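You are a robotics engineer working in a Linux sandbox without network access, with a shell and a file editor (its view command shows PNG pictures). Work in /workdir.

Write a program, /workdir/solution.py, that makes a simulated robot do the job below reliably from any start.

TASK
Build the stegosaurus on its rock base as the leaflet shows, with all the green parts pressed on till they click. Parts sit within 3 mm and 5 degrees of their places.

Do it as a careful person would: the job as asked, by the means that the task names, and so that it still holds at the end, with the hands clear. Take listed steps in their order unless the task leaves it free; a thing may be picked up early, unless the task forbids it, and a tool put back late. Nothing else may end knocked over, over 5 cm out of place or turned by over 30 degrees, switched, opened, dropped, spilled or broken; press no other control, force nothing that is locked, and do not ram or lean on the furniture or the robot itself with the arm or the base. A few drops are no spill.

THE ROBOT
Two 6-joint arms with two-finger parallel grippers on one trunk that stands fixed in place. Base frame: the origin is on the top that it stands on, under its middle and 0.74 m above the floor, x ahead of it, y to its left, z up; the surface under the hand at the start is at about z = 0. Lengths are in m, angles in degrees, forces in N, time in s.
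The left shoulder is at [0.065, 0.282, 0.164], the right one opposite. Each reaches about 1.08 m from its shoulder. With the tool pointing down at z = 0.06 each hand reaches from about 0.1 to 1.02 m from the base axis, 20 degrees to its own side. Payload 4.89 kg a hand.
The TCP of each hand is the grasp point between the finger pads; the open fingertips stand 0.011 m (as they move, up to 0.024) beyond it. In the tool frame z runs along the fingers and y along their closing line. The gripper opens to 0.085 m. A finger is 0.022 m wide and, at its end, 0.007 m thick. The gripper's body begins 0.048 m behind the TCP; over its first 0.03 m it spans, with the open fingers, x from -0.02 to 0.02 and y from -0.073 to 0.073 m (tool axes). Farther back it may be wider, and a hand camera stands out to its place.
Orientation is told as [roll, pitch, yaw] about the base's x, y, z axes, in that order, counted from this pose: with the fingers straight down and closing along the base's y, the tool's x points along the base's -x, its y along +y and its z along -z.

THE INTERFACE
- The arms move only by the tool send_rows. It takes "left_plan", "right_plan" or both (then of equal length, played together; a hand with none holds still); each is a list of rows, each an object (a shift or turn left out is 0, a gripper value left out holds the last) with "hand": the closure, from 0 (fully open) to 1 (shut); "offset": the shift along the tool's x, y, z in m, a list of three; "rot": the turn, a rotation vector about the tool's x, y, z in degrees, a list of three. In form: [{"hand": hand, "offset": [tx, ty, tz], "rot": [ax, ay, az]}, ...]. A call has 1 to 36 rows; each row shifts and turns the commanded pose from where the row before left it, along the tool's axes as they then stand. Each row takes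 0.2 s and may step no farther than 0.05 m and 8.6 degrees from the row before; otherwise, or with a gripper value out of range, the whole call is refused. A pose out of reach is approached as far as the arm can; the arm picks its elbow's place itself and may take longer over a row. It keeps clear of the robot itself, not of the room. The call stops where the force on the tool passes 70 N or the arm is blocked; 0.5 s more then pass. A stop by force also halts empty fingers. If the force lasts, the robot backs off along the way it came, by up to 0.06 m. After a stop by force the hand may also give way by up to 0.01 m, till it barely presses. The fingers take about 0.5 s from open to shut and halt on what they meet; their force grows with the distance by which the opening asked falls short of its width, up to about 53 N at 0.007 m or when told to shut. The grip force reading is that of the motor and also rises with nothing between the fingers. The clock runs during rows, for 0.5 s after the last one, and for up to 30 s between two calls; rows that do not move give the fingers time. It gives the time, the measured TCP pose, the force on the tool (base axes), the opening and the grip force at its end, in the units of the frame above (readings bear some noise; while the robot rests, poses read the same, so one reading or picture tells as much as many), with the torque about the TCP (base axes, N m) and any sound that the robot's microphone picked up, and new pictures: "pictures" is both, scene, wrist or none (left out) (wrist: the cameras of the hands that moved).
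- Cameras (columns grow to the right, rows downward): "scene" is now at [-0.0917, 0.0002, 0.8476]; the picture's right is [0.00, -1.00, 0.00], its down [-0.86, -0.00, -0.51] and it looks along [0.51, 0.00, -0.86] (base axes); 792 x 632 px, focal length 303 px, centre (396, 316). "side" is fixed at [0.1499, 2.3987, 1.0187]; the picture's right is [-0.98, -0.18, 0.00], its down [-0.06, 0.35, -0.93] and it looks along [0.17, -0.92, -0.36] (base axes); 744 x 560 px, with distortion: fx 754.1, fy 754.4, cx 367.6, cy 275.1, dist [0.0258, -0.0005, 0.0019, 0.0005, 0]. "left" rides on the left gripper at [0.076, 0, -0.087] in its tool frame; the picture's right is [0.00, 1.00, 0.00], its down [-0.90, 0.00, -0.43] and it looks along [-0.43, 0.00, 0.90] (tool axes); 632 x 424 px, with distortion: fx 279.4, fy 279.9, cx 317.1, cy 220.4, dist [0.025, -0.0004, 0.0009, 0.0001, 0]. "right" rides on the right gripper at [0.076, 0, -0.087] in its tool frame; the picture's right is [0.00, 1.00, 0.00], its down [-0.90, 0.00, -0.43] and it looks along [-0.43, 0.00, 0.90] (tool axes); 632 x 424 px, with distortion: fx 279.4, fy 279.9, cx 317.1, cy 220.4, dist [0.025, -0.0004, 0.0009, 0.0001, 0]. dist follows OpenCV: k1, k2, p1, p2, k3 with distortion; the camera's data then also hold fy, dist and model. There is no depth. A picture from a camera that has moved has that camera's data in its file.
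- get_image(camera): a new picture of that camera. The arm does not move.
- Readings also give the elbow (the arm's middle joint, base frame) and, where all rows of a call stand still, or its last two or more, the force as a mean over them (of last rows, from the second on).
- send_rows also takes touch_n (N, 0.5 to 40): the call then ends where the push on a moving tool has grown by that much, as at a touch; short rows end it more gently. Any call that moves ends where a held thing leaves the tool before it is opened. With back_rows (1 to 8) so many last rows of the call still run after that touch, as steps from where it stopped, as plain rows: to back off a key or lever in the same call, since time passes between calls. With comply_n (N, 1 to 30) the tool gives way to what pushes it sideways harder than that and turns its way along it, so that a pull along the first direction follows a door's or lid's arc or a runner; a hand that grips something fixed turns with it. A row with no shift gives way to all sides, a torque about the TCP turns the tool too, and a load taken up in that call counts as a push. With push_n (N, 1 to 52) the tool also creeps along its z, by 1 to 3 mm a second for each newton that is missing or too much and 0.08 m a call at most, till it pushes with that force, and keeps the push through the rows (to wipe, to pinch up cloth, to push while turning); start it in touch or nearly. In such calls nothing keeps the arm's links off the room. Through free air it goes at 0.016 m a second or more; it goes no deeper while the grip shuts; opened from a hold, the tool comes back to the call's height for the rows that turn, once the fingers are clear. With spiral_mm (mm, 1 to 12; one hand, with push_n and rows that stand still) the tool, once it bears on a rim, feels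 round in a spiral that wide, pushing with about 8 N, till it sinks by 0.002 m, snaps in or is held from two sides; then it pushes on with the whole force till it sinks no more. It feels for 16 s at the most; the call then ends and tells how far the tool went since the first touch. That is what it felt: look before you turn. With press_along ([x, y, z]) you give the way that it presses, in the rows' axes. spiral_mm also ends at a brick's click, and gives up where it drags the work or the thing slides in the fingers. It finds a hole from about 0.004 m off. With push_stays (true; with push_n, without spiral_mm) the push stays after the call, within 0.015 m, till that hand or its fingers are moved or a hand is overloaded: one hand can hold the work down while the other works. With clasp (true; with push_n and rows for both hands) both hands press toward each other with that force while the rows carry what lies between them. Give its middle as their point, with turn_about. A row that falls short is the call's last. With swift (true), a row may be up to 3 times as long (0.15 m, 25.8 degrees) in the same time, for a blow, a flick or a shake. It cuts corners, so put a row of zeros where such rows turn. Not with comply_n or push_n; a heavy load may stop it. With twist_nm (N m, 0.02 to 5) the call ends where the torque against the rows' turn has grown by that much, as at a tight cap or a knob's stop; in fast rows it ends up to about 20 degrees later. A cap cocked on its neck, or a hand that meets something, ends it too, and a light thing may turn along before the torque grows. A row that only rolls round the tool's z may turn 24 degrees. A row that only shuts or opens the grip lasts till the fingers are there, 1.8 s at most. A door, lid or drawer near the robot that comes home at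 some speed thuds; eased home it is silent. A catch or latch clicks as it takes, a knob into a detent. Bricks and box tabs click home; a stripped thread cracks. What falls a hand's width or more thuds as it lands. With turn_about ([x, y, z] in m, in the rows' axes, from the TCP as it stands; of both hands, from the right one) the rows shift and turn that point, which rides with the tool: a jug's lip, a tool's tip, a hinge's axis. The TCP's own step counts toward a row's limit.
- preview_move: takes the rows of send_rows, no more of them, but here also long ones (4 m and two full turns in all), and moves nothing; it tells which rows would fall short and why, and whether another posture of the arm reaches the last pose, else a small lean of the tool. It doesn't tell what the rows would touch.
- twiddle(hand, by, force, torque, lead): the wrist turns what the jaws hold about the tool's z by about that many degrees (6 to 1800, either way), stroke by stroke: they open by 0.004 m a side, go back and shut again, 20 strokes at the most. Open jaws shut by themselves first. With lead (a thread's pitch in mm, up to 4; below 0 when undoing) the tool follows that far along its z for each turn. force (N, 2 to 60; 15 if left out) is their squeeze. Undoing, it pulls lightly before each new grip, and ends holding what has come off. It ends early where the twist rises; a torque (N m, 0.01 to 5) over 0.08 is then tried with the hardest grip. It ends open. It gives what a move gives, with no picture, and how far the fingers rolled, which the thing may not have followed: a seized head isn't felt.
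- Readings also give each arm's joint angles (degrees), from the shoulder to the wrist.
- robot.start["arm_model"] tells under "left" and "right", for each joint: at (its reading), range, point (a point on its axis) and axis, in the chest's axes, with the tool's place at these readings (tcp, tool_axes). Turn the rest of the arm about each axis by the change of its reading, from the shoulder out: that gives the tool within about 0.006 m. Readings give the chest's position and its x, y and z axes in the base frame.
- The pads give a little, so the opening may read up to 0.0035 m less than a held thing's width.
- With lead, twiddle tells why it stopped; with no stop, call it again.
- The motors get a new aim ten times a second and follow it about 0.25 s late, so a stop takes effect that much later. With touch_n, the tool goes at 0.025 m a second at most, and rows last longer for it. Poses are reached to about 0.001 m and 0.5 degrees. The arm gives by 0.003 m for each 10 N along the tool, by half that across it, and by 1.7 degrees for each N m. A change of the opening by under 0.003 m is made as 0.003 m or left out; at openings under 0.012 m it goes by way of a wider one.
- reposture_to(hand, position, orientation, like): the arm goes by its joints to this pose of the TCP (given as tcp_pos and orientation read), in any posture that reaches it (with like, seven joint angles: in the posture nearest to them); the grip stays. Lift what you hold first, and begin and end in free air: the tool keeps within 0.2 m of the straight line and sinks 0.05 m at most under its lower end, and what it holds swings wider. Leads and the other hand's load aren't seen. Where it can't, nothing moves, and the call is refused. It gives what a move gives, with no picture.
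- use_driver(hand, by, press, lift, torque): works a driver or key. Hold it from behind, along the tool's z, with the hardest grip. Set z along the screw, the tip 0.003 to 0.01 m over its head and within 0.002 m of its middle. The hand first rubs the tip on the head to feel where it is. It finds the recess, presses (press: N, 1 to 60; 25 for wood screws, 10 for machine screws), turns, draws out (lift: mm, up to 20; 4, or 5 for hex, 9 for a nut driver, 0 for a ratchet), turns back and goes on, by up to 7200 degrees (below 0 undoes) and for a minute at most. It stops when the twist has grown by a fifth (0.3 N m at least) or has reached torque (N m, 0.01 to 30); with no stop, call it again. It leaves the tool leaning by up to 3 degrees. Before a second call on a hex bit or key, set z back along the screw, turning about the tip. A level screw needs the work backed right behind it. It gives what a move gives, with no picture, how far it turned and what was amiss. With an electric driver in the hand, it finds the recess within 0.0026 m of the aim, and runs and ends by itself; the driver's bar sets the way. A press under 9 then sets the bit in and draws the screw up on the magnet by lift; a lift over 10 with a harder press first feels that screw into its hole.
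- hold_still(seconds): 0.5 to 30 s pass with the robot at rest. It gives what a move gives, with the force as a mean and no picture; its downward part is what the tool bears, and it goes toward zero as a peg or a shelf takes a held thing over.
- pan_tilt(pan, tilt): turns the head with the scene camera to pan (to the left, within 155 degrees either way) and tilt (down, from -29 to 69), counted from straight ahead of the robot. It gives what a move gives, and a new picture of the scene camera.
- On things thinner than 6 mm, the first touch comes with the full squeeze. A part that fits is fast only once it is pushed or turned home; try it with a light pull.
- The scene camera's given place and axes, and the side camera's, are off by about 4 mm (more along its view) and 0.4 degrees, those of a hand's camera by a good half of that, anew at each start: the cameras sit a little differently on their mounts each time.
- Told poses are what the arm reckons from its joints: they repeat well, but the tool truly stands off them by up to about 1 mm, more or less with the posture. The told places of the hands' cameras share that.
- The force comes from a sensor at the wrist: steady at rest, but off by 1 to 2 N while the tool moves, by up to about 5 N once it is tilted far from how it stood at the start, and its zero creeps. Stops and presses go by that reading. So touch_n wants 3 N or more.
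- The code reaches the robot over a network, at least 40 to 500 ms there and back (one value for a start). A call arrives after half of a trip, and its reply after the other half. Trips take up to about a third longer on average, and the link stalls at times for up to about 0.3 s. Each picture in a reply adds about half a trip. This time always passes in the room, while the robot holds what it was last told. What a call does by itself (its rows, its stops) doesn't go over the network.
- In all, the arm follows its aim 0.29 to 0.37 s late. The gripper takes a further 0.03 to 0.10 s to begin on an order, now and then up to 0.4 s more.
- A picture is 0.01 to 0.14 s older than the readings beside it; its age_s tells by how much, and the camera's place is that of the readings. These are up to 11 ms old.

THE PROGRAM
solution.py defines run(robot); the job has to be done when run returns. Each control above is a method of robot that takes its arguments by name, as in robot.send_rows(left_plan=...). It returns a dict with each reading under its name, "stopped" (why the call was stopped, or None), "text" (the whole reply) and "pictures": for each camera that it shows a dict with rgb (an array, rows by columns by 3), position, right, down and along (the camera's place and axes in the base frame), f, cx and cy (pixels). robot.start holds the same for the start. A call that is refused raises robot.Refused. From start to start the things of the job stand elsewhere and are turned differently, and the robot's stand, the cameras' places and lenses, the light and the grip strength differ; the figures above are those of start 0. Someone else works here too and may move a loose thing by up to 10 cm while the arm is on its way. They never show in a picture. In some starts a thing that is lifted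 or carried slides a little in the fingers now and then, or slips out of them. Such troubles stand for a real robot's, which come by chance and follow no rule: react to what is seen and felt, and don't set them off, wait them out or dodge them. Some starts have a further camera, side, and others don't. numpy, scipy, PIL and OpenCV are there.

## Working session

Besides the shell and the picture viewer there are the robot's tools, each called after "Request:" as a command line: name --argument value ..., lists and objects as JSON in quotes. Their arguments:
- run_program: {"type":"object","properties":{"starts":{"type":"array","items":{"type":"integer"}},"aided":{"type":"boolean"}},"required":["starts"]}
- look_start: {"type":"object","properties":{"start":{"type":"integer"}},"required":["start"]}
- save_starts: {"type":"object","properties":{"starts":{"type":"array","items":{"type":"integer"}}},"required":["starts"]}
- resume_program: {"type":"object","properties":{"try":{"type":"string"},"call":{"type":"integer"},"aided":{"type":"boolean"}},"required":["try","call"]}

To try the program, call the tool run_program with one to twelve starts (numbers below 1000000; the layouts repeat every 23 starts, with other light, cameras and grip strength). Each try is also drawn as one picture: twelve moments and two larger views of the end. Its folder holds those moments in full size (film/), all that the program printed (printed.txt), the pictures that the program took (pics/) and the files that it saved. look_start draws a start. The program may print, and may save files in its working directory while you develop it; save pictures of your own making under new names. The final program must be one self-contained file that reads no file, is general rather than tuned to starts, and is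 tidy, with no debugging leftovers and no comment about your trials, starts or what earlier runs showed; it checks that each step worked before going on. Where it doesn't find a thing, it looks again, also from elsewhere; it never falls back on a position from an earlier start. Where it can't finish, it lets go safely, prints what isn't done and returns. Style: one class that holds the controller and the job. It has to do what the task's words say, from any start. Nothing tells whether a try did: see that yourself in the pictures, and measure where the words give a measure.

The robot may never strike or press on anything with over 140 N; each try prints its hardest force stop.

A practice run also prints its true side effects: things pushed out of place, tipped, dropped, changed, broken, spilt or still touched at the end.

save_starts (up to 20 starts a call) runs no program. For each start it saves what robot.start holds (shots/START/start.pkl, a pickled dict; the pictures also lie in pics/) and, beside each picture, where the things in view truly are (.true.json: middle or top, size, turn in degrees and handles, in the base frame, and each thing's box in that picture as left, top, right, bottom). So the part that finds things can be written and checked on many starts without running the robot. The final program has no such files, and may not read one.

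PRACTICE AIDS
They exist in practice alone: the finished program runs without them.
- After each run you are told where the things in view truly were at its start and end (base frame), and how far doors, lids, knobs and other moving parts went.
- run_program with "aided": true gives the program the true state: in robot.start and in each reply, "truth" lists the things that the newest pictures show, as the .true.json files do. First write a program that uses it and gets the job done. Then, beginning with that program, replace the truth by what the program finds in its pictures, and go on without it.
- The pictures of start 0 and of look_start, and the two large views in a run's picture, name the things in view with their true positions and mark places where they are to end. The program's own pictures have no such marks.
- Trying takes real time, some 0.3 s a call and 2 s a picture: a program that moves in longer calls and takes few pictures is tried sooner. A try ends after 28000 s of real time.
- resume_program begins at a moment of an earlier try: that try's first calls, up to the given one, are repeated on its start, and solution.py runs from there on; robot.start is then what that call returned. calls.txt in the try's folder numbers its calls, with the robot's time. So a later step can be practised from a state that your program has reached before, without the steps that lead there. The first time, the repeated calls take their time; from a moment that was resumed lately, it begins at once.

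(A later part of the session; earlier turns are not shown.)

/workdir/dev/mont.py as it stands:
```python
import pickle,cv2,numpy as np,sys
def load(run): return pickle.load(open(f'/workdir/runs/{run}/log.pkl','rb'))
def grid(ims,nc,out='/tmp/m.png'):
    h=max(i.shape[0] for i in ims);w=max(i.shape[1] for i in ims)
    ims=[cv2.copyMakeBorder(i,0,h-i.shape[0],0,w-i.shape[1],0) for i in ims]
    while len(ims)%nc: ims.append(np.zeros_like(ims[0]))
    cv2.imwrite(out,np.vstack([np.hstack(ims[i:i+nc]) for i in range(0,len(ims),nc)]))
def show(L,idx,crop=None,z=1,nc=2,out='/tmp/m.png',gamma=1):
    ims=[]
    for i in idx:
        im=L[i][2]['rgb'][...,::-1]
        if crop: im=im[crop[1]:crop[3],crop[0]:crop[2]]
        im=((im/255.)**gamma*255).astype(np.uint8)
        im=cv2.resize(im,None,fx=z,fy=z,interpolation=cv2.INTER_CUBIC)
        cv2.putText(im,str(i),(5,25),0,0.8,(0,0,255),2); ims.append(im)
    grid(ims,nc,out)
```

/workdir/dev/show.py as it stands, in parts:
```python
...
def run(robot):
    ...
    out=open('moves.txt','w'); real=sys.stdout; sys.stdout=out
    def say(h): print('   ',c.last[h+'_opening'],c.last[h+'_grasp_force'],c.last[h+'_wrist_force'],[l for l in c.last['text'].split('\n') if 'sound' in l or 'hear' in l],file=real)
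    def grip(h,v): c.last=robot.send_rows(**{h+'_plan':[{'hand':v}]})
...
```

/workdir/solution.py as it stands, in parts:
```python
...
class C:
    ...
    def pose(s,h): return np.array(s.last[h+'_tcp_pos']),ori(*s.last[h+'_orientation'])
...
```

View /tmp/m.png

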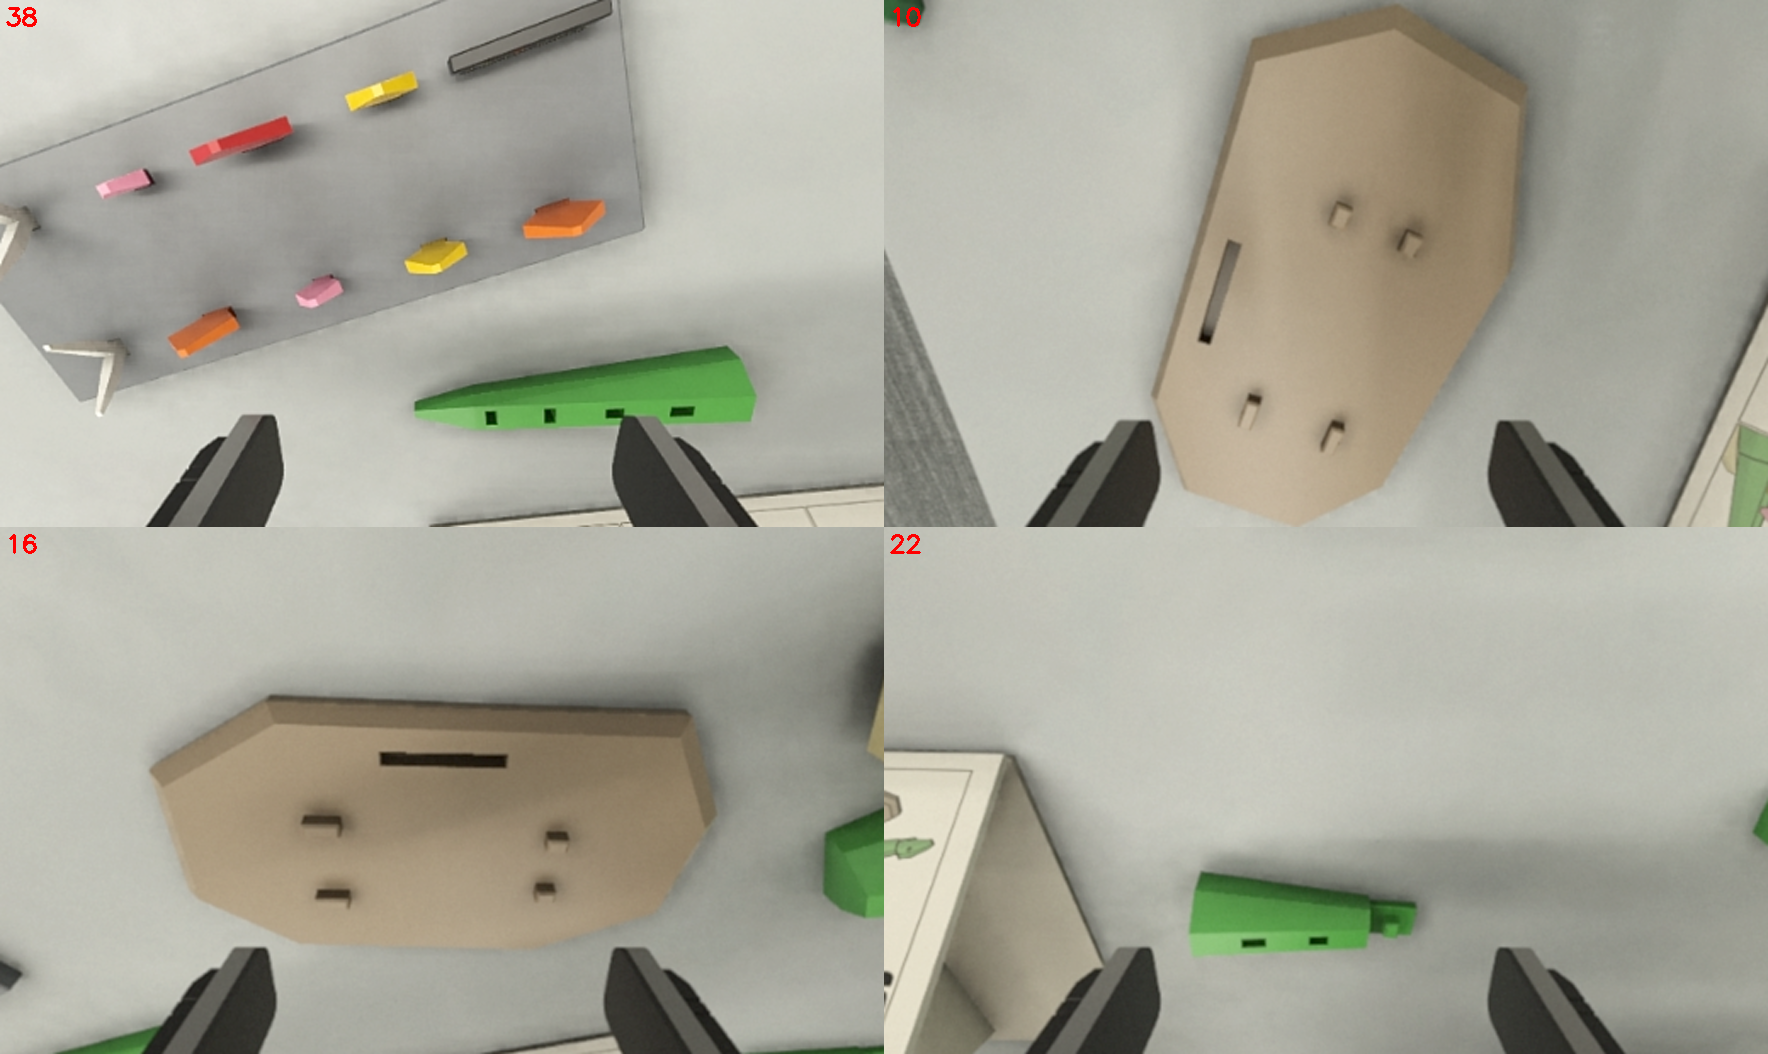

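```bash
cd /workdir; cat > dev/ba.py <<'E'
# dev-only bundle adjuster for measuring the parts (mm)
import numpy as np, cv2, pickle, warnings
from scipy.spatial import ConvexHull
from scipy.spatial.transform import Rotation as Rot
from scipy.ndimage import map_coordinates
warnings.simplefilter('ignore')
np.set_printoptions(suppress=True,precision=2,linewidth=170)
R0=np.diag([-1.,1,-1])
def T4(R=np.eye(3),p=(0,0,0)):
    T=np.eye(4);T[:3,:3]=R;T[:3,3]=p;return T
def se(v): return T4(Rot.from_rotvec(np.radians(v[3:6])).as_matrix(),v[:3])
def planar(x,y,yaw,z=0): return se(np.array([x,y,z,0,0,yaw],float))
def ap(T,X): return X@T[:3,:3].T+T[:3,3]
inv=np.linalg.inv
def tool(r,h): return T4(Rot.from_euler('xyz',r[h+'_orientation'],degrees=True).as_matrix()@R0,np.array(r[h+'_tcp_pos'])*1e3)
def camT(P):
    U,_,Vt=np.linalg.svd(np.c_[P['right'],P['down'],P['along']]); return T4(U@Vt,P['position']*1e3)
def proj(P,X,k=(0,0,0)):
    x=X[:,0]/X[:,2];y=X[:,1]/X[:,2];r=x*x+y*y;k1,k2,p1,p2,_=P['dist'];g=1+k1*r+k2*r*r
    return np.c_[(P['f']+k[0])*(x*g+2*p1*x*y+p2*(r+2*x*x))+P['cx']+k[1],(P['fy']+k[0])*(y*g+p1*(r+2*y*y)+2*p2*x*y)+P['cy']+k[2]]
def box(x0,x1,y0,y1,z0,z1): return np.array([[x,y,z] for x in(x0,x1) for y in(y0,y1) for z in(z0,z1)],float)
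def planes_of(solids):
    E=[np.unique(ConvexHull(s).equations.round(7),axis=0) for s in solids]; F=max(map(len,E))
    return np.array([np.vstack([e]+[e[:1]]*(F-len(e))) for e in E])
def cast(PL,o,D):
    den=np.einsum('sfk,nk->nsf',PL[...,:3],D); num=-(PL[...,:3]@o+PL[...,3])
    t=num/np.where(abs(den)<1e-12,1e-12,den)
    te=np.where(den<0,t,-np.inf); f=te.argmax(2); tin=te.max(2); tout=np.where(den>=0,t,np.inf).min(2)
    tin=np.where((tin<tout)&(tin>0),tin,np.inf); s=tin.argmin(1); n=np.arange(len(D))
    return tin[n,s],PL[s,f[n,s],:3]
def reach(w): return np.interp(w,[0,8,17,34,42,51,68,85],[24,24.3,24.1,23.3,22,20.7,16.8,10.8])
def fingers(w):
    e=reach(w);a=w/2;S=[]
    for s in(1,-1):
        m=np.array([1,s,1])
        S+=[box(-11.8,11.8,a-.5,a+8,e-39,e+.8)*m,box(-9,9,a+5,a+16,e-50,e-4)*m,np.vstack([box(-15,15,a-2,a+26,e-56,e-38),box(-21,21,2,42,-90,-70),box(-15,15,a+20,a+36,e-62,e-48)])*m]
    return S+[box(-40,40,-40,40,-140,-62)]
class Model:
    def __init__(s,fn,p): s.fn=fn;s.p=dict(p);s.build()
    def V(s,p):
        so,ma=s.fn(type('P',(),p)); return np.vstack(so+ma)
    def build(s,step=1.2):
        so,ma=s.fn(type('P',(),s.p)); s.PL=planes_of(so); E=[];o=0
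        for v in so:
            H=ConvexHull(v)
            for a,(tri,nb) in enumerate(zip(H.simplices,H.neighbors)):
                for k in range(3):
                    if nb[k]>a and H.equations[a,:3]@H.equations[nb[k],:3]<0.9995: E.append((o+tri[(k+1)%3],o+tri[(k+2)%3],0))
            o+=len(v)
        for v in ma:
            E+=[(o+k,o+(k+1)%len(v),1) for k in range(len(v))];o+=len(v)
        V=s.V(s.p);S=[];seen=set()
        for i,j,m in E:
            key=frozenset([tuple(V[i].round(3)),tuple(V[j].round(3))])
            if key in seen: continue
            seen.add(key)
            l=np.linalg.norm(V[i]-V[j]);n=max(1,int((l-1.6)/step));mg=min(0.8/l,0.4)
            S+=[(i,j,mg+(1-2*mg)*(k+.5)/n,m) for k in range(n)]
        S=np.array(S);s.i=S[:,0].astype(int);s.j=S[:,1].astype(int);s.t=S[:,2:3];s.m=S[:,3]>0
    def pts(s,V,k=slice(None)): return V[s.i[k]]*(1-s.t[k])+V[s.j[k]]*s.t[k]
def visible(M,Tco,P,occ,crease=0.95):
    V=M.V(M.p);X=M.pts(V);d=V[M.j]-V[M.i];d/=np.linalg.norm(d,axis=1)[:,None]
    o=inv(Tco)[:3,3];D=X-o;r=np.linalg.norm(D,axis=1);D/=r[:,None]
    sd=np.cross(D,d);sn=np.linalg.norm(sd,axis=1);sd/=sn[:,None]+1e-9
    ta,na=cast(M.PL,o,D+sd*2e-4);tb,nb=cast(M.PL,o,D-sd*2e-4)
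    near=np.minimum(ta,tb);far=np.maximum(ta,tb)
    ok=(abs(near-r)<0.6)&(sn>0.3)&((far-near>1)|((na*nb).sum(1)<crease)|M.m)
    # drop edges that have another edge close beside them
    for sg,t0,n0 in((1,ta,na),(-1,tb,nb)):
        t2,n2=cast(M.PL,o,D+sg*sd*2.0/280)
        ok&=(np.isinf(t2)==np.isinf(t0))&(np.isinf(t0)|((n2*n0).sum(1)>0.8))
    Xc=ap(Tco,X);uv=proj(P,Xc);ok&=(Xc[:,2]>20)&(uv>8).all(1)&(uv<[624,416]).all(1)
    for PL,T in occ:
        A=inv(T)@Tco;oo=ap(A,o[None])[0]
        for sg in(1,-1): ok&=cast(PL,oo,(D+sg*sd*0.008)@A[:3,:3].T)[0]>r
    k=np.nonzero(ok)[0];tg=proj(P,ap(Tco,X[k]+d[k]*.1))-uv[k];tg/=np.linalg.norm(tg,axis=1)[:,None]
    return k,uv[k],tg
def search(P,uv,tg,R):
    if 'img' not in P: P['img']=cv2.GaussianBlur(P['rgb'].astype(np.float32),(0,0),0.6)
    n=np.c_[-tg[:,1],tg[:,0]];s=np.arange(-R-1,R+1.01,0.25)
    G=uv[:,None,None]+n[:,None,None]*s[None,:,None,None]+tg[:,None,None]*np.array([-1,0,1.])[None,None,:,None]
    G=G.reshape(len(uv),-1,2).astype(np.float32)
    pr=cv2.remap(P['img'],G[...,0],G[...,1],cv2.INTER_CUBIC,borderMode=cv2.BORDER_REPLICATE).reshape(len(uv),len(s),3,3).mean(2)
    g=np.linalg.norm(pr[:,4:]-pr[:,:-4],axis=2);s=s[2:-2]
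    pk=(g[:,1:-1]>=g[:,:-2])&(g[:,1:-1]>g[:,2:])
    sc=np.where(pk,np.sqrt(g[:,1:-1])*np.exp(-0.5*(s[1:-1]/(0.7*R))**2),0);b=sc.argmax(1)+1;a=np.arange(len(uv))
    g0,g1,g2=g[a,b-1],g[a,b],g[a,b+1];off=s[b]+0.125*(g0-g2)/np.minimum(g0-2*g1+g2,-1e-6)
    w=np.clip((g1-3)/15,0,1)*(sc.max(1)>0)
    return uv+n*np.clip(off,-R-1,R+1)[:,None],n,w
class BA:
    """views: dict(P,hand,model,T=fn(vals)->object-to-camera,keys,occ)"""
    def __init__(s): s.x={};s.x0={};s.sig={};s.views=[];s.M={}
    def var(s,k,v,sig): s.x[k]=np.array(v,float,ndmin=1);s.x0[k]=s.x[k].copy();s.sig[k]=np.broadcast_to(sig,s.x[k].shape).astype(float)
    def model(s,n,fn,p,sig=3,fix=()):
        s.M[n]=Model(fn,p);s.var('m'+n,list(p.values()),[1e-4 if k in fix else sig for k in p])
    def mp(s,n,x): return dict(zip(s.M[n].p,x['m'+n]))
    def res(s,v,x,V): return ((proj(v['P'],ap(v['T'](x),s.M[v['m']].pts(V,v['k'])),x['intr'])-v['q'])*v['n']).sum(1)
    def run(s,Rs,verbose=True,frozen=lambda k:False):
        keys=list(s.x);off=dict(zip(keys,np.cumsum([0]+[len(s.x[k]) for k in keys])));N=sum(len(s.x[k]) for k in keys)
        for R in Rs:
            for n,M in s.M.items(): M.p=s.mp(n,s.x);M.build()
            for v in s.views:
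                v['k'],uv,tg=visible(s.M[v['m']],v['T'](s.x),v['P'],v['occ'](s.x))
                uv=uv+s.x['intr'][1:]
                if len(uv): v['q'],v['n'],v['w']=search(v['P'],uv,tg,R)
            for it in range(3):
                H=np.zeros((N,N));g=np.zeros(N);allr=[];Vs={};dV={}
                for n,M in s.M.items():
                    p=s.mp(n,s.x);Vs[n]=M.V(p);dV[n]=[M.V({**p,k:p[k]+1e-3}) for k in p]
                for v in s.views:
                    if not len(v['k']): continue
                    n=v['m'];r=s.res(v,s.x,Vs[n]);J=[];ix=[]
                    for k in v['keys']+['intr']:
                        if frozen(k): continue
                        for i in range(len(s.x[k])):
                            y=dict(s.x);y[k]=y[k].copy();y[k][i]+=1e-3;J.append((s.res(v,y,Vs[n])-r)*1e3);ix.append(off[k]+i)
                    if not frozen('m'+n):
                        for i,V in enumerate(dV[n]): J.append((s.res(v,s.x,V)-r)*1e3);ix.append(off['m'+n]+i)
                    J=np.array(J).T;c=max(0.3,R/4);w=v['w']/(1+(r/c)**2)/0.6**2
                    H[np.ix_(ix,ix)]+=J.T@(J*w[:,None]);g[ix]+=J.T@(w*r);allr.append(r[v['w']>.5]);v['r']=r
                for k in keys:
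                    i=np.arange(off[k],off[k]+len(s.x[k]));H[i,i]+=1/s.sig[k]**2;g[i]+=(s.x[k]-s.x0[k])/s.sig[k]**2
                d=-np.linalg.solve(H,g)
                for k in keys: s.x[k]=s.x[k]+d[off[k]:off[k]+len(s.x[k])]
        r=np.concatenate(allr);sd=np.sqrt(np.diag(inv(H)));s.sd={k:sd[off[k]:off[k]+len(s.x[k])] for k in keys}
        if verbose: print('n',len(r),'mad px',1.48*np.median(abs(r)),'out',(abs(r)>1).mean())
    def show(s,n): print(n,' '.join('%s=%.2f%s'%(k,v,'?' if e>.15 else '') for k,v,e in zip(s.M[n].p,s.x['m'+n],s.sd['m'+n])))
    def draw(s,v,size=440):
        M=s.M[v['m']];V=M.V(s.mp(v['m'],s.x));uv=proj(v['P'],ap(v['T'](s.x),M.pts(V,v['k'])),s.x['intr'])
        c=(uv.min(0)+uv.max(0))/2;z=min(7,size/(np.ptp(uv,axis=0).max()+16));A=np.array([[z,0,size/2-z*c[0]],[0,z,size/2-z*c[1]]])
        im=cv2.warpAffine(((v['P']['rgb'][...,::-1]/255.)**.7*255).astype(np.uint8),A,(size,size),flags=cv2.INTER_CUBIC)
        for p,r,w in zip(uv,v['r'],v['w']): cv2.circle(im,tuple(((A@[*p,1])*16).astype(int)),16,(255,0,0) if w<.2 else (255,255,255) if abs(r)<.6 else (0,0,255),-1,cv2.LINE_AA,4)
        return im
E
cat > dev/models.py <<'E'
from ba import *
def rect(x,y,l,w,z): 
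    zf=z if callable(z) else (lambda x:z)
    return np.array([[x+a*l/2,y+b*w/2,zf(x+a*l/2)] for a,b in((1,1),(1,-1),(-1,-1),(-1,1))])
def peg(x,y,l,w,z0,z1): return box(x-l/2,x+l/2,y-w/2,y+w/2,z0,z1)
def circ(x,y,r,z,n=12): a=np.arange(n)*2*np.pi/n; return np.c_[x+r*np.cos(a),y+r*np.sin(a),np.full(n,z)]
def sec(x,*wz): return np.array([[x,s*w,z] for w,z in wz for s in(1,-1)])
def loft(S): return [np.vstack(S[i:i+2]) for i in range(len(S)-1)]
def g(p,k): return getattr(p,k)
def base(p):
    top=np.array([[g(p,f'x{i}'),g(p,f'y{i}')] for i in range(8)]);bot=top*[p.sx,p.sy]+[p.ox,p.oy]
    body=np.vstack([np.c_[top,np.full(8,p.h)],np.c_[bot,np.full(8,p.h0)],np.c_[bot,np.zeros(8)]])
    return [body]+[peg(x,s*y,l,w,p.h-1,p.hp) for x,y,l,w in((p.fx,p.fy,p.fl,p.fw),(p.rx,p.ry,p.rl,p.rw)) for s in(1,-1)],[rect(p.qx,p.qy,p.ql,p.qw,p.h)]
BASE={}
for i,(x,y) in enumerate([[-98,28],[-47,54],[66,52],[104,23],[99,-27],[57,-56],[-80,-54],[-103,-17]]): BASE[f'x{i}']=x;BASE[f'y{i}']=y
BASE.update(sx=1.07,sy=1.08,ox=0,oy=0,h=14,h0=3,hp=21,fx=-44,fy=13.5,fl=7,fw=5,rx=44,ry=18.5,rl=12,rw=5,qx=0,qy=-46,ql=44,qw=5.6)
def back(p):
    S=[sec(g(p,f'x{i}'),(g(p,f'b{i}'),0),(g(p,f'm{i}'),g(p,f'n{i}')),(g(p,f't{i}'),g(p,f'h{i}'))) for i in range(4)]
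    zf=lambda x:np.interp(x,[g(p,f'x{i}') for i in range(4)],[g(p,f'h{i}') for i in range(4)])
    return loft(S),[rect(p.s0,0,p.l0,p.sw,zf),rect(p.s1,0,p.l1,p.sw,zf),rect(p.s2,0,p.l0,p.sw,zf),rect(0,0,p.ul,p.uw,0)]
BACK={}
for i,(x,b,n,t,h) in enumerate([(-55,19,11,7,28),(-18,26,14,7,37),(18,26,14,7,37),(55,19,11,7,28)]): BACK.update({f'x{i}':x,f'b{i}':b,f'm{i}':b-1,f'n{i}':n,f't{i}':t,f'h{i}':h})
BACK.update(s0=-38,s1=0,s2=38,l0=12.6,l1=16,sw=5.6,ul=30,uw=11)
def hexsecs(p,n): return [sec(g(p,f'x{i}'),(g(p,f'b{i}'),0),(g(p,f'm{i}'),g(p,f'n{i}')),(g(p,f't{i}'),g(p,f'h{i}'))) for i in range(n)]
def topf(p,n): return lambda x:np.interp(x,[g(p,f'x{i}') for i in range(n)],[g(p,f'h{i}') for i in range(n)])
def mk(rows):
    D={}
    for i,(x,b,n,t,h) in enumerate(rows): D.update({f'x{i}':x,f'b{i}':b,f'm{i}':b-.5,f'n{i}':n,f't{i}':t,f'h{i}':h})
    return D
def neck(p):
    zf=topf(p,2)
    return loft(hexsecs(p,2))+[box(p.lx,p.x0+1,-p.lw,p.lw,0,p.lh),peg(p.px,0,p.pl,p.pw,p.lh-1,p.ph)],[rect(p.s0,0,p.l0,p.sw,zf),rect(p.s1,0,p.l1,p.sw,zf),rect(p.ux,0,p.ul,p.uw,0)]
NECK=mk([(-29.5,11,7,6.5,17),(49.5,19,11,7,27)]);NECK.update(lx=-49.5,lw=9,lh=5,px=-39,pl=6,pw=8,ph=11,s0=-6,l0=8.5,s1=22,l1=10.5,sw=5.6,ux=32,ul=9,uw=12)
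def tail(p):
    zf=topf(p,3)
    return loft(hexsecs(p,3)),[rect(p.s0,0,p.l0,p.sw,zf),rect(p.s1,0,p.l1,p.sw,zf),rect(p.s2,0,p.sw,p.l2,zf),rect(p.s3,0,p.sw,p.l2,zf),rect(p.ux,0,p.ul,p.uw,0)]
TAIL=mk([(-79,19,11,7,27),(53,9.5,6,7,15),(80,3,2,2,5)]);TAIL.update(s0=-44,l0=10.5,s1=-14,l1=8.5,s2=16,s3=44,l2=8.5,sw=5.6,ux=-62,ul=14,uw=12)
def head(p): return loft(hexsecs(p,4)),[rect(p.ux,0,p.ul,p.uw,0)]
HEAD=mk([(-21,4,3,3,6),(0,12,8,7,16),(13,11.5,8,7,17),(20,11,8,7,12)]);HEAD.update(ux=11,ul=6.6,uw=8.6)
def octa(a,b,z,c,d): return np.array([[sx*x,sy*y,z] for x,y in((a,b*d),(a*c,b)) for sx in(1,-1) for sy in(1,-1)])
def leg(p):
    S=[octa(p.a0,p.b0,0,p.c,p.d)]+[octa(g(p,f'a{i}'),g(p,f'b{i}'),g(p,f'z{i}'),p.c,p.d) for i in range(1,5)]
    return loft(S)+[np.vstack([circ(0,0,p.r,p.z4-1),circ(0,0,p.r,p.h-p.ch),circ(0,0,p.r-p.ch,p.h)])],[rect(0,0,p.ul,p.uw,0)]
THIN=dict(a0=10,b0=8.5,a1=10,b1=8.5,z1=10,a2=8,b2=7,z2=16,a3=11,b3=8.5,z3=28,a4=10,b4=8,z4=36,c=.45,d=.45,r=3,h=43,ch=.7,ul=7.6,uw=5.6)
THICK=dict(a0=13,b0=10,a1=13,b1=10,z1=10,a2=10,b2=8,z2=16,a3=17,b3=10,z3=28,a4=15,b4=10,z4=36,c=.45,d=.45,r=3,h=43,ch=.7,ul=12.6,uw=5.6)
def belly(p):
    top=[(p.x0,p.t0),(p.x1,p.t1),(p.x2,p.t2),(p.x3,p.t3),(p.x4,p.t4)]
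    V=np.vstack([sec(x,(w,p.h)) for x,w in top]+[sec(p.x0,(p.e0,p.ez0)),sec(p.x4,(p.e4,p.ez4)),sec(p.x1,(p.m1,p.n1),(p.b1,0)),sec(p.x3,(p.m3,p.n3),(p.b3,0))])
    return [V,peg(p.p0,0,p.l0,p.w0,p.h-1,p.hp),peg(0,0,p.l1,p.w1,p.h-1,p.hp),peg(p.p2,0,p.l2,p.w2,p.h-1,p.hp)],[circ(x,s*y,p.r,0) for x,y in((p.fx,p.fy),(p.rx,p.ry)) for s in(1,-1)]
BELLY=dict(x0=-86,t0=15.5,x1=-52,t1=24,x2=0,t2=27.5,x3=52,t3=25.5,x4=86,t4=16,h=24,e0=14,ez0=17,e4=14,ez4=17,m1=26,n1=10,b1=20,m3=29,n3=10,b3=24,hp=31,p0=-72,l0=8,w0=11,l1=29.5,w1=10.5,p2=70,l2=13.5,w2=11,r=3.4,fx=-44,fy=13.5,rx=44,ry=18.5)
def flat(pts,t): return np.array([[x,s*t/2,z] for x,z in pts for s in(1,-1)])
def plate(p): return [flat([(s*x,z) for x,z in((p.a,p.z0),(p.w,p.z1),(p.e,p.h)) for s in(1,-1)],p.t),flat([(s*p.a,z) for s in(1,-1) for z in(0,p.z0+.01)],p.t)],[]
PL={n:dict(a=a,w=w,z0=11,z1=11+(h-11)*.42,e=1.5,h=h,t=5) for n,a,w,h in(('red',8,18,49),('orange',6,15,42),('yellow',5,12,35),('pink',4,9.5,30))}
def plaque(p): return [box(-p.a,p.a,-p.t/2,p.t/2,0,p.z0+1),box(-p.w,p.w,-p.t/2,p.t/2,p.z0,p.h)],[]
PLAQUE=dict(a=22,w=26,z0=9,h=25,t=5)
def spike(p):
    S=[box(-p.t/2,p.t/2,-p.a,p.a,0,p.z0)]
    for s in(1,-1): S.append(np.vstack([box(-p.t/2,p.t/2,s*p.y0,s*p.a,p.z0-.01,p.z0),box(-p.t1/2,p.t1/2,s*p.y1,s*p.y2,p.z1-.01,p.z1),box(-p.t2/2,p.t2/2,s*p.y3,s*p.w,p.h-.01,p.h)]))
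    return S,[]
SPIKE=dict(a=4,z0=11,t=5,y0=-2,t1=5,y1=2,y2=9,z1=19,t2=2,y3=15,w=17,h=37)
def rack(p): return [box(-p.l,p.l,-p.w,p.w,0,p.h)],[]
RACK=dict(l=131,w=48,h=14)
E
cat > dev/fit1.py <<'E'
import sys;sys.path.insert(0,'/workdir/dev')
from models import *
from mont import load,grid
L5=load('005_start0');L7=load('007_start0');L8=load('008_start0')
B=BA();B.var('intr',[0,0,0],[1e-4,1e-4,1e-4])
for h in('left','right'): B.var('c'+h,np.zeros(6),[2.5]*3+[.3]*3)
def own(l): return (planes_of(fingers(l[3][l[1]+'_opening']*1e3)),inv(camT(l[2]))@tool(l[3],l[1]))
def table(l,tag,m,pose):
    P=l[2];h=l[1];Tc=camT(P);vk='v'+tag
    if vk not in B.x: B.var(vk,np.zeros(6),[.25]*3+[.04]*3)
    f=own(l)
    B.views.append(dict(P=P,m=m,tag=tag,keys=['c'+h,vk,pose],T=lambda x:inv(Tc@se(x['c'+h])@se(x[vk]))@planar(*x[pose]),occ=lambda x:[(f[0],inv(se(x['c'+h]))@f[1])]))
def held(l,tag,m,h,G):
    P=l[2];c=l[1];Tc=camT(P);vk='v'+tag;Tt=tool(l[3],h);B.var(vk,np.zeros(6),[1]*3+[.3]*3)
    if 'g'+m not in B.x: B.var('g'+m,np.zeros(6),[2]*3+[2]*3)
    f=own(l);PL=planes_of(fingers(l[3][h+'_opening']*1e3))
    B.views.append(dict(P=P,m=m,tag=tag,keys=['c'+c,vk,'g'+m],T=lambda x:inv(Tc@se(x['c'+c]))@Tt@G@se(x['g'+m])@se(x[vk]),occ=lambda x:[(f[0],inv(se(x['c'+c]))@f[1]),(PL,inv(Tc@se(x['c'+c]))@Tt)]))
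def shown(L,i0,n,m,h,pose,t):
    G=inv(tool(L[i0+1][3],h))@pose
    for i in [i0+1]+list(range(i0+3,i0+3+n)): held(L[i],t+str(i),m,h,G)
def sheet(m,nc=4,size=440,pick=None):
    vs=[v for v in B.views if v['m'] in m and len(v['k'])>5]; vs=vs if pick is None else vs[pick]
    ims=[]
    for v in vs: im=B.draw(v,size);cv2.putText(im,v['tag'],(4,18),0,.6,(0,0,255),2);ims.append(im)
    grid(ims,nc)
if __name__=='__main__':
    B.model('base',base,BASE);B.sig['mbase'][16:18]=0.05;B.var('base',[516,-71,69],[2,2,1])
    for i in(0,10,16,2,3): table(L5[i],'a%d'%i,'base','base')
    B.run([10,8],frozen=lambda k:k[0]=='m');B.run([8,6,4,3,2,2,1.5,1.5]);B.show('base');print(B.x['base'],B.x['cright'],B.sd['cright'])
    for v in B.views: print(B.x['v'+v['tag']])
    sheet(['base'],3,600,slice(0,3))
E
python3 dev/fit1.py
```

```text
Traceback (most recent call last):
  File "/workdir/dev/fit1.py", line 28, in <module>
    for i in(0,10,16,2,3): table(L5[i],'a%d'%i,'base','base')
                           ~~~~~^^^^^^^^^^^^^^^^^^^^^^^^^^^^^
  File "/workdir/dev/fit1.py", line 11, in table
    f=own(l)
  File "/workdir/dev/fit1.py", line 7, in own
    def own(l): return (planes_of(fingers(l[3][l[1]+'_opening']*1e3)),inv(camT(l[2]))@tool(l[3],l[1]))
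                                          ~~~~^^^^^^^^^^^^^^^^^
KeyError: 'right_opening'
```

View /tmp/m.png

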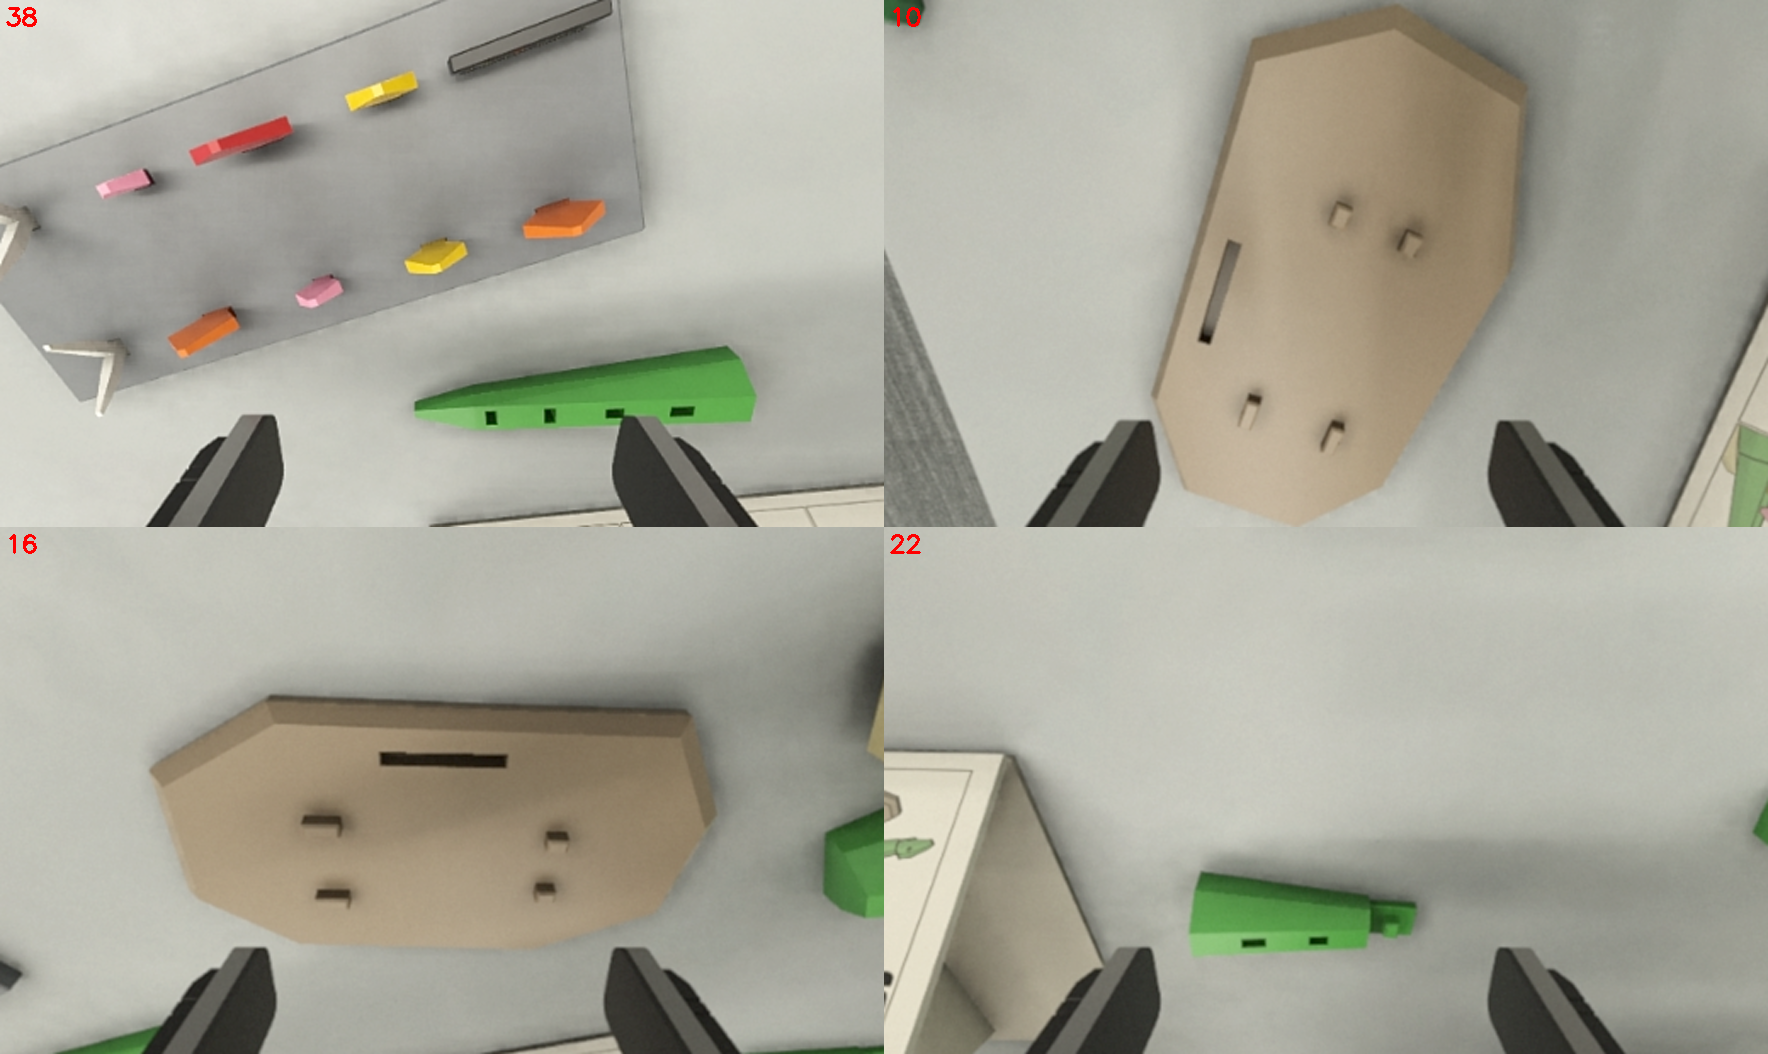

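```bash
cd /workdir
python3 - <<'E'
import re
s=open('/workdir/dev/fit1.py').read()
s=s.replace("B=BA();","""S0=pickle.load(open('/workdir/shots/0/start.pkl','rb'))
MOUNT={h:inv(tool(S0,h))@camT(S0['pictures'][h]) for h in('left','right')}
def ori(r,p,y): return Rot.from_euler('xyz',[r,p,y],degrees=True).as_matrix()@R0
def put(l,h,T,w): l[3][h+'_tcp_pos']=T[:3,3]/1e3;l[3][h+'_orientation']=Rot.from_matrix(T[:3,:3]@R0).as_euler('xyz',degrees=True);l[3][h+'_opening']=w/1e3
W=dict(back=51.2,thin=16.8,thick=19.6,head=24,neck=32.5,tail=33.7,red=4.4,orange=4.4,yellow=4.4,pink=4.4,spike=5,plaque=4.8,belly=57.6)
for L in(L5,L7,L8):
    k=0
    for l in L:
        n=l[0].split('_');w=85
        if len(n)>1: w=min(85,W[n[0]]+18) if n[1]=='pre' else W[n[0]]; k=0
        put(l,l[1],camT(l[2])@inv(MOUNT[l[1]]),w)
        if L is not L5 and len(n)==1 and n[0] in W:
            h='left' if l[1]=='right' else 'right';sg=1 if h=='right' else -1
            az,P=(65,[520,100*sg,400]) if L is L8 else (35,[660,-30*sg,300])
            R=ori(0,-90 if k<4 else -110,az*sg)@Rot.from_euler('z',[0,45,90,135,90,0][k]*sg,degrees=True).as_matrix();T=T4(R,P)
            if L is L7 and k>3:
                p,o={('back',4):([658.3,-28.5,311.5],[121.9,5,-53.4]),('back',5):([657.2,-27.4,316.3],[138.2,-39.6,-91.7]),('thin',4):([654.8,-23.2,323.3],[122.4,4.6,-53.4]),('thin',5):([661.1,-28.5,302.1],[174.4,-55.3,-138.2])}[n[0],k];T=T4(ori(*o),p)
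            put(l,h,T,W[n[0]]);k+=1
B=BA();""")
open('/workdir/dev/fit1.py','w').write(s)
E
python3 dev/fit1.py
```

```text
n 1802 mad px 0.727028121967726 out 0.2624861265260821
n 2639 mad px 0.1312381319498008 out 0.005305039787798408
base x0=-98.34? y0=27.82 x1=-47.25? y1=53.99 x2=64.47? y2=52.42 x3=103.68? y3=23.63? x4=100.10? y4=-32.19? x5=55.43? y5=-57.44 x6=-79.45? y6=-56.00 x7=-102.87? y7=-18.80 sx=1.08 sy=1.08 ox=0.05 oy=-0.00 h=13.86 h0=5.72 hp=19.56 fx=-45.42? fy=13.54 fl=7.84? fw=5.84 rx=44.62? ry=19.07 rl=13.91? rw=4.71 qx=-0.43? qy=-45.90 ql=44.08? qw=5.24
[513.59 -71.71  68.66] [-0.98 -1.56  0.   -0.2   0.2  -0.14] [0.24 0.23 0.3  0.05 0.06 0.07]
[-0.02  0.09 -0.05 -0.01  0.01  0.01]
[ 0.01  0.05 -0.2  -0.    0.   -0.02]
[-0.03 -0.11  0.16  0.   -0.    0.01]
[ 0.01 -0.05  0.07  0.01 -0.01 -0.  ]
[ 0.03  0.02  0.02 -0.    0.    0.01]
```

View /tmp/m.png

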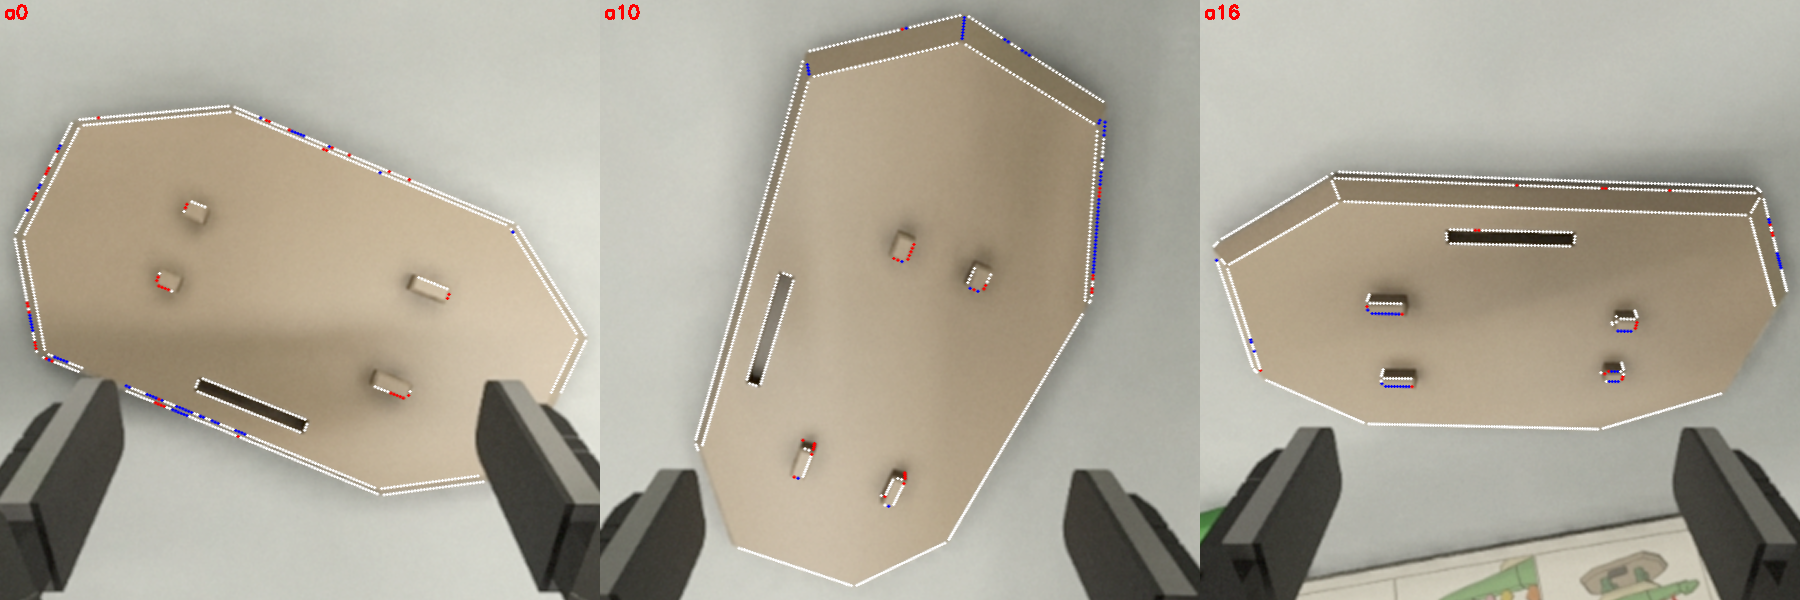

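```bash
cd /workdir; cat > dev/lib1.py <<'E'
import numpy as np, cv2, pickle, warnings
from scipy.spatial.transform import Rotation as Rot
warnings.simplefilter('ignore'); np.set_printoptions(suppress=True,precision=2,linewidth=170)
R0=np.diag([-1.,1,-1])
def ori(r,p,y): return Rot.from_euler('xyz',[r,p,y],degrees=True).as_matrix()@R0
class C:
    def __init__(s,robot):
        s.r=robot; s.last=robot.start; s.log=[]
        s.cmd={h:(np.array(s.last[h+'_tcp_pos'])*1e3,np.array(s.last[h+'_orientation'],float)) for h in('left','right')}
    def send(s,h,rows,pic=None,**k):
        while rows:
            a,rows=rows[:36],rows[36:]
            s.last=s.r.send_rows(**{h+'_plan':a},**k,**({'pictures':'wrist'} if pic and not rows else {}))
            if s.last['stopped']:
                print('STOP',s.last['stopped']); s.cmd[h]=(np.array(s.last[h+'_tcp_pos'])*1e3,s.cmd[h][1]); break
        if pic: s.log.append((pic,h,s.last['pictures'][h],{k:v for k,v in s.last.items() if k!='pictures'}))
    def go(s,h,p,e,pic=None,hand=None,step=45,still=0,**k):
        p0,e0=s.cmd[h];p=np.array(p,float);e=np.array(e,float)
        n=int(max(1,np.ceil(np.linalg.norm(p-p0)/step),np.ceil(np.linalg.norm(e-e0)/8.3)));rows=[]
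        for i in range(n):
            Ra,Rb=ori(*(e0+(e-e0)*i/n)),ori(*(e0+(e-e0)*(i+1)/n))
            d={'offset':(Ra.T@(p-p0)/n/1e3).tolist(),'rot':Rot.from_matrix(Ra.T@Rb).as_rotvec(degrees=True).tolist()}
            if hand is not None: d['hand']=hand
            rows.append(d)
        s.cmd[h]=(p,e); s.send(h,rows+[{}]*(3 if pic else still),pic,**k)
    def err(s,h): return np.array(s.last[h+'_tcp_pos'])*1e3-s.cmd[h][0],np.array(s.last[h+'_orientation'])-s.cmd[h][1]
    def view(s,h,name,t,yaw,pitch,zt,up=0):
        R=ori(0,pitch,yaw);al=R@np.array([-0.43+up,0,0.903]); off=R@np.array([76,0,-87])
        d=(zt+off[2]-t[2])/-al[2]; s.go(h,np.array(t)-d*al-off,[0,pitch,yaw],pic=name)
    def save(s,f='log.pkl'): pickle.dump(s.log,open(f,'wb'))
E
cat dev/lib1.py > solution.py; cat >> solution.py <<'E'
def run(robot):
    c=C(robot); h='right'
    for p,e,step in (([500,-200,150],[0,0,40],45),([500,-200,100],[0,0,40],45),([502,-200,100],[0,0,40],45),([502,-200.3,100],[0,0,40],45),([502.3,-200.3,100],[0,0,40.3],45),([502.3,-200.3,80],[0,0,40.3],5)):
        c.go(h,p,e,step=step); print('move',*c.err(h))
        for i in range(3): c.send(h,[{}]); print('    ',*c.err(h),c.last['time'])
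    c.go('left',[500,450,300],[0,0,0])
    def at(pose,x,y,z): a=np.radians(pose[2]); return [pose[0]+x*np.cos(a)-y*np.sin(a),pose[1]+x*np.sin(a)+y*np.cos(a),z]
    b=(513.6,-71.7,68.7)
    for yaw in (-111,-66,-21,24,69,114,159):
        c.go(h,[514,-100,110],[0,0,yaw])
        for x,pitch,zt in ((-45,-15,62),(45,-15,62),(0,15,75)):
            c.view(h,'base',at(b,x,0,17),yaw,pitch,zt,0.1); print(c.err(h)[0],end='')
        print()
    for yaw in (150,90,30,-30,-90):
        c.go(h,[540,-300,110],[0,0,yaw])
        for n,t,zt in (('belly',[529,-410,28],70),('belly',[529,-270,28],70),('thin',[652,-187,30],70),('thick',[510,-467,30],70),('head',[312,-442,10],55),('back',[450,-283,25],70),('neck',[255,-265,10],60)):
            c.view(h,n,t,yaw,-10 if n!='neck' else 0,zt,0.1)
    c.go(h,[500,-400,300],[0,0,0]); h='left'
    for yaw in (-150,-90,-30,30,90,145):
        c.go(h,[540,300,120],[0,0,yaw])
        for n,t,zt in (('rack',[550,230,25],80),('rack',[520,370,25],80),('tail',[440,200,15],80)):
            c.view(h,n,t,yaw,-15 if n!='tail' else 0,zt,0.1)
    c.save()
E
```

```text
(no output)
```

Request:
run_program --starts '[0]'

```text
start 0: the program ran to its end; ended at 230 s after 118 calls; force stops 0; side effects: none; picture: runs/009_start0/film.png
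truly, at the start (base frame, m): rock base middle [0.516, -0.071, 0.011], turned 69.0 degrees; model belly middle [0.529, -0.34, 0.016], turned 89.0 degrees; red back plate middle [0.563, 0.315, 0.03], turned 100.0 degrees; orange back plate middle [0.521, 0.206, 0.026], turned 100.0 degrees; orange back plate middle [0.496, 0.354, 0.026], turned 100.0 degrees; yellow back plate middle [0.572, 0.266, 0.023], turned 100.0 degrees; pink back plate middle [0.504, 0.305, 0.02], turned 100.0 degrees; yellow back plate middle [0.512, 0.256, 0.023], turned 100.0 degrees; pink back plate middle [0.555, 0.364, 0.02], turned 100.0 degrees; tail spike middle [0.487, 0.404, 0.024], turned 100.0 degrees; tail spike middle [0.547, 0.413, 0.024], turned 100.0 degrees; title plaque middle [0.58, 0.216, 0.018], turned 100.0 degrees; thin leg middle [0.652, -0.187, 0.022], turned 89.0 degrees; thin leg middle [0.589, -0.277, 0.022], turned 115.0 degrees; thick leg middle [0.642, -0.277, 0.022], turned 88.0 degrees; thick leg middle [0.51, -0.467, 0.022], turned 90.0 degrees
truly, at the end (base frame, m): rock base middle [0.516, -0.071, 0.011], turned 69.0 degrees; model belly middle [0.529, -0.34, 0.016], turned 89.0 degrees; red back plate middle [0.563, 0.315, 0.03], turned 100.0 degrees; orange back plate middle [0.521, 0.206, 0.026], turned 100.0 degrees; orange back plate middle [0.496, 0.354, 0.026], turned 100.0 degrees; yellow back plate middle [0.572, 0.266, 0.023], turned 100.0 degrees; pink back plate middle [0.504, 0.305, 0.02], turned 100.0 degrees; yellow back plate middle [0.512, 0.256, 0.023], turned 100.0 degrees; tail spike middle [0.487, 0.404, 0.024], turned 100.0 degrees; tail spike middle [0.547, 0.413, 0.024], turned 100.0 degrees; title plaque middle [0.58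, 0.216, 0.018], turned 100.0 degrees; thin leg middle [0.652, -0.187, 0.022], turned 89.0 degrees; thin leg middle [0.589, -0.277, 0.022], turned 115.0 degrees; thick leg middle [0.642, -0.277, 0.022], turned 88.0 degrees; thick leg middle [0.51, -0.467, 0.022], turned 90.0 degrees; model back middle [0.45, -0.283, 0.019], turned 97.0 degrees
move [-0.3 -0.1  0.3] [-0.2  0.2 -0.1]
     [-0.3 -0.3  0.4] [-0.2  0.2 -0.2] 2.6
     [-0.3 -0.3  0.3] [-0.2  0.2 -0.2] 3.6
     [-0.3 -0.3  0.3] [-0.2  0.2 -0.2] 4.5
move [-0.3 -0.5 -0.3] [-0.1  0.2 -0.2]
     [-0.3 -0.5  0. ] [-0.2  0.2 -0.2] 6.5
     [-0.3 -0.5  0. ] [-0.2  0.2 -0.2] 7.5
     [-0.3 -0.5  0. ] [-0.2  0.2 -0.2] 8.4
move [-0.1 -0.3  0.1] [-0.2  0.2 -0.2]
     [-0.1 -0.3  0.1] [-0.2  0.2 -0.2] 10.2
     [-0.1 -0.3  0. ] [-0.2  0.2 -0.2] 11.1
     [-0.1 -0.3  0. ] [-0.2  0.2 -0.2] 12.1
move [-0.1  0.   0. ] [-0.2  0.2 -0.2]
     [-0.1  0.   0.1] [-0.2  0.2 -0.2] 13.9
     [-0.1  0.   0. ] [-0.2  0.2 -0.2] 14.8
     [-0.1  0.   0. ] [-0.2  0.2 -0.2] 15.8
move [-0.4  0.   0. ] [-0.2  0.2  0. ]
     [-0.4  0.   0. ] [-0.2  0.2  0. ] 17.6
     [-0.4  0.   0. ] [-0.2  0.2  0. ] 18.5
     [-0.4  0.   0. ] [-0.2  0.2  0. ] 19.4
move [-0.6  0.   0. ] [-0.1  0.2  0. ]
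     [-0.6  0.   0.1] [-0.2  0.2  0. ] 21.9
     [-0.6  0.   0.1] [-0.2  0.2  0. ] 22.8
     [-0.6  0.   0.1] [-0.2  0.2  0. ] 23.7
[-0.2   0.09  0.4 ][-0.29  0.04  0.8 ][-0.41  0.61  0.5 ]
[-0.24  0.91  0.9 ][-0.63  0.36  0.9 ][-0.46  0.47  0.5 ]
[-0.42  0.78  0.7 ][0.29 0.33 1.1 ][-0.01  0.99  1.1 ]
[-0.24  0.84  1.  ][-0.73  0.59  0.5 ][0.03 0.44 0.7 ]
[-0.31  0.96  0.7 ][-0.5   0.71  0.8 ][-0.59  0.99  0.9 ]
[-0.27  0.84  1.3 ][-0.46  0.79  0.3 ][-0.14  0.73  0.8 ]
[-0.39  0.37  0.5 ][-0.28  0.72  0.9 ][-0.09  0.91  0.5 ]
```

```bash
cd /workdir; head -5 runs/009_start0/printed.txt
```

```text
move [-0.3 -0.1  0.3] [-0.2  0.2 -0.1]
     [-0.3 -0.3  0.4] [-0.2  0.2 -0.2] 2.6
     [-0.3 -0.3  0.3] [-0.2  0.2 -0.2] 3.6
     [-0.3 -0.3  0.3] [-0.2  0.2 -0.2] 4.5
move [-0.3 -0.5 -0.3] [-0.1  0.2 -0.2]
```

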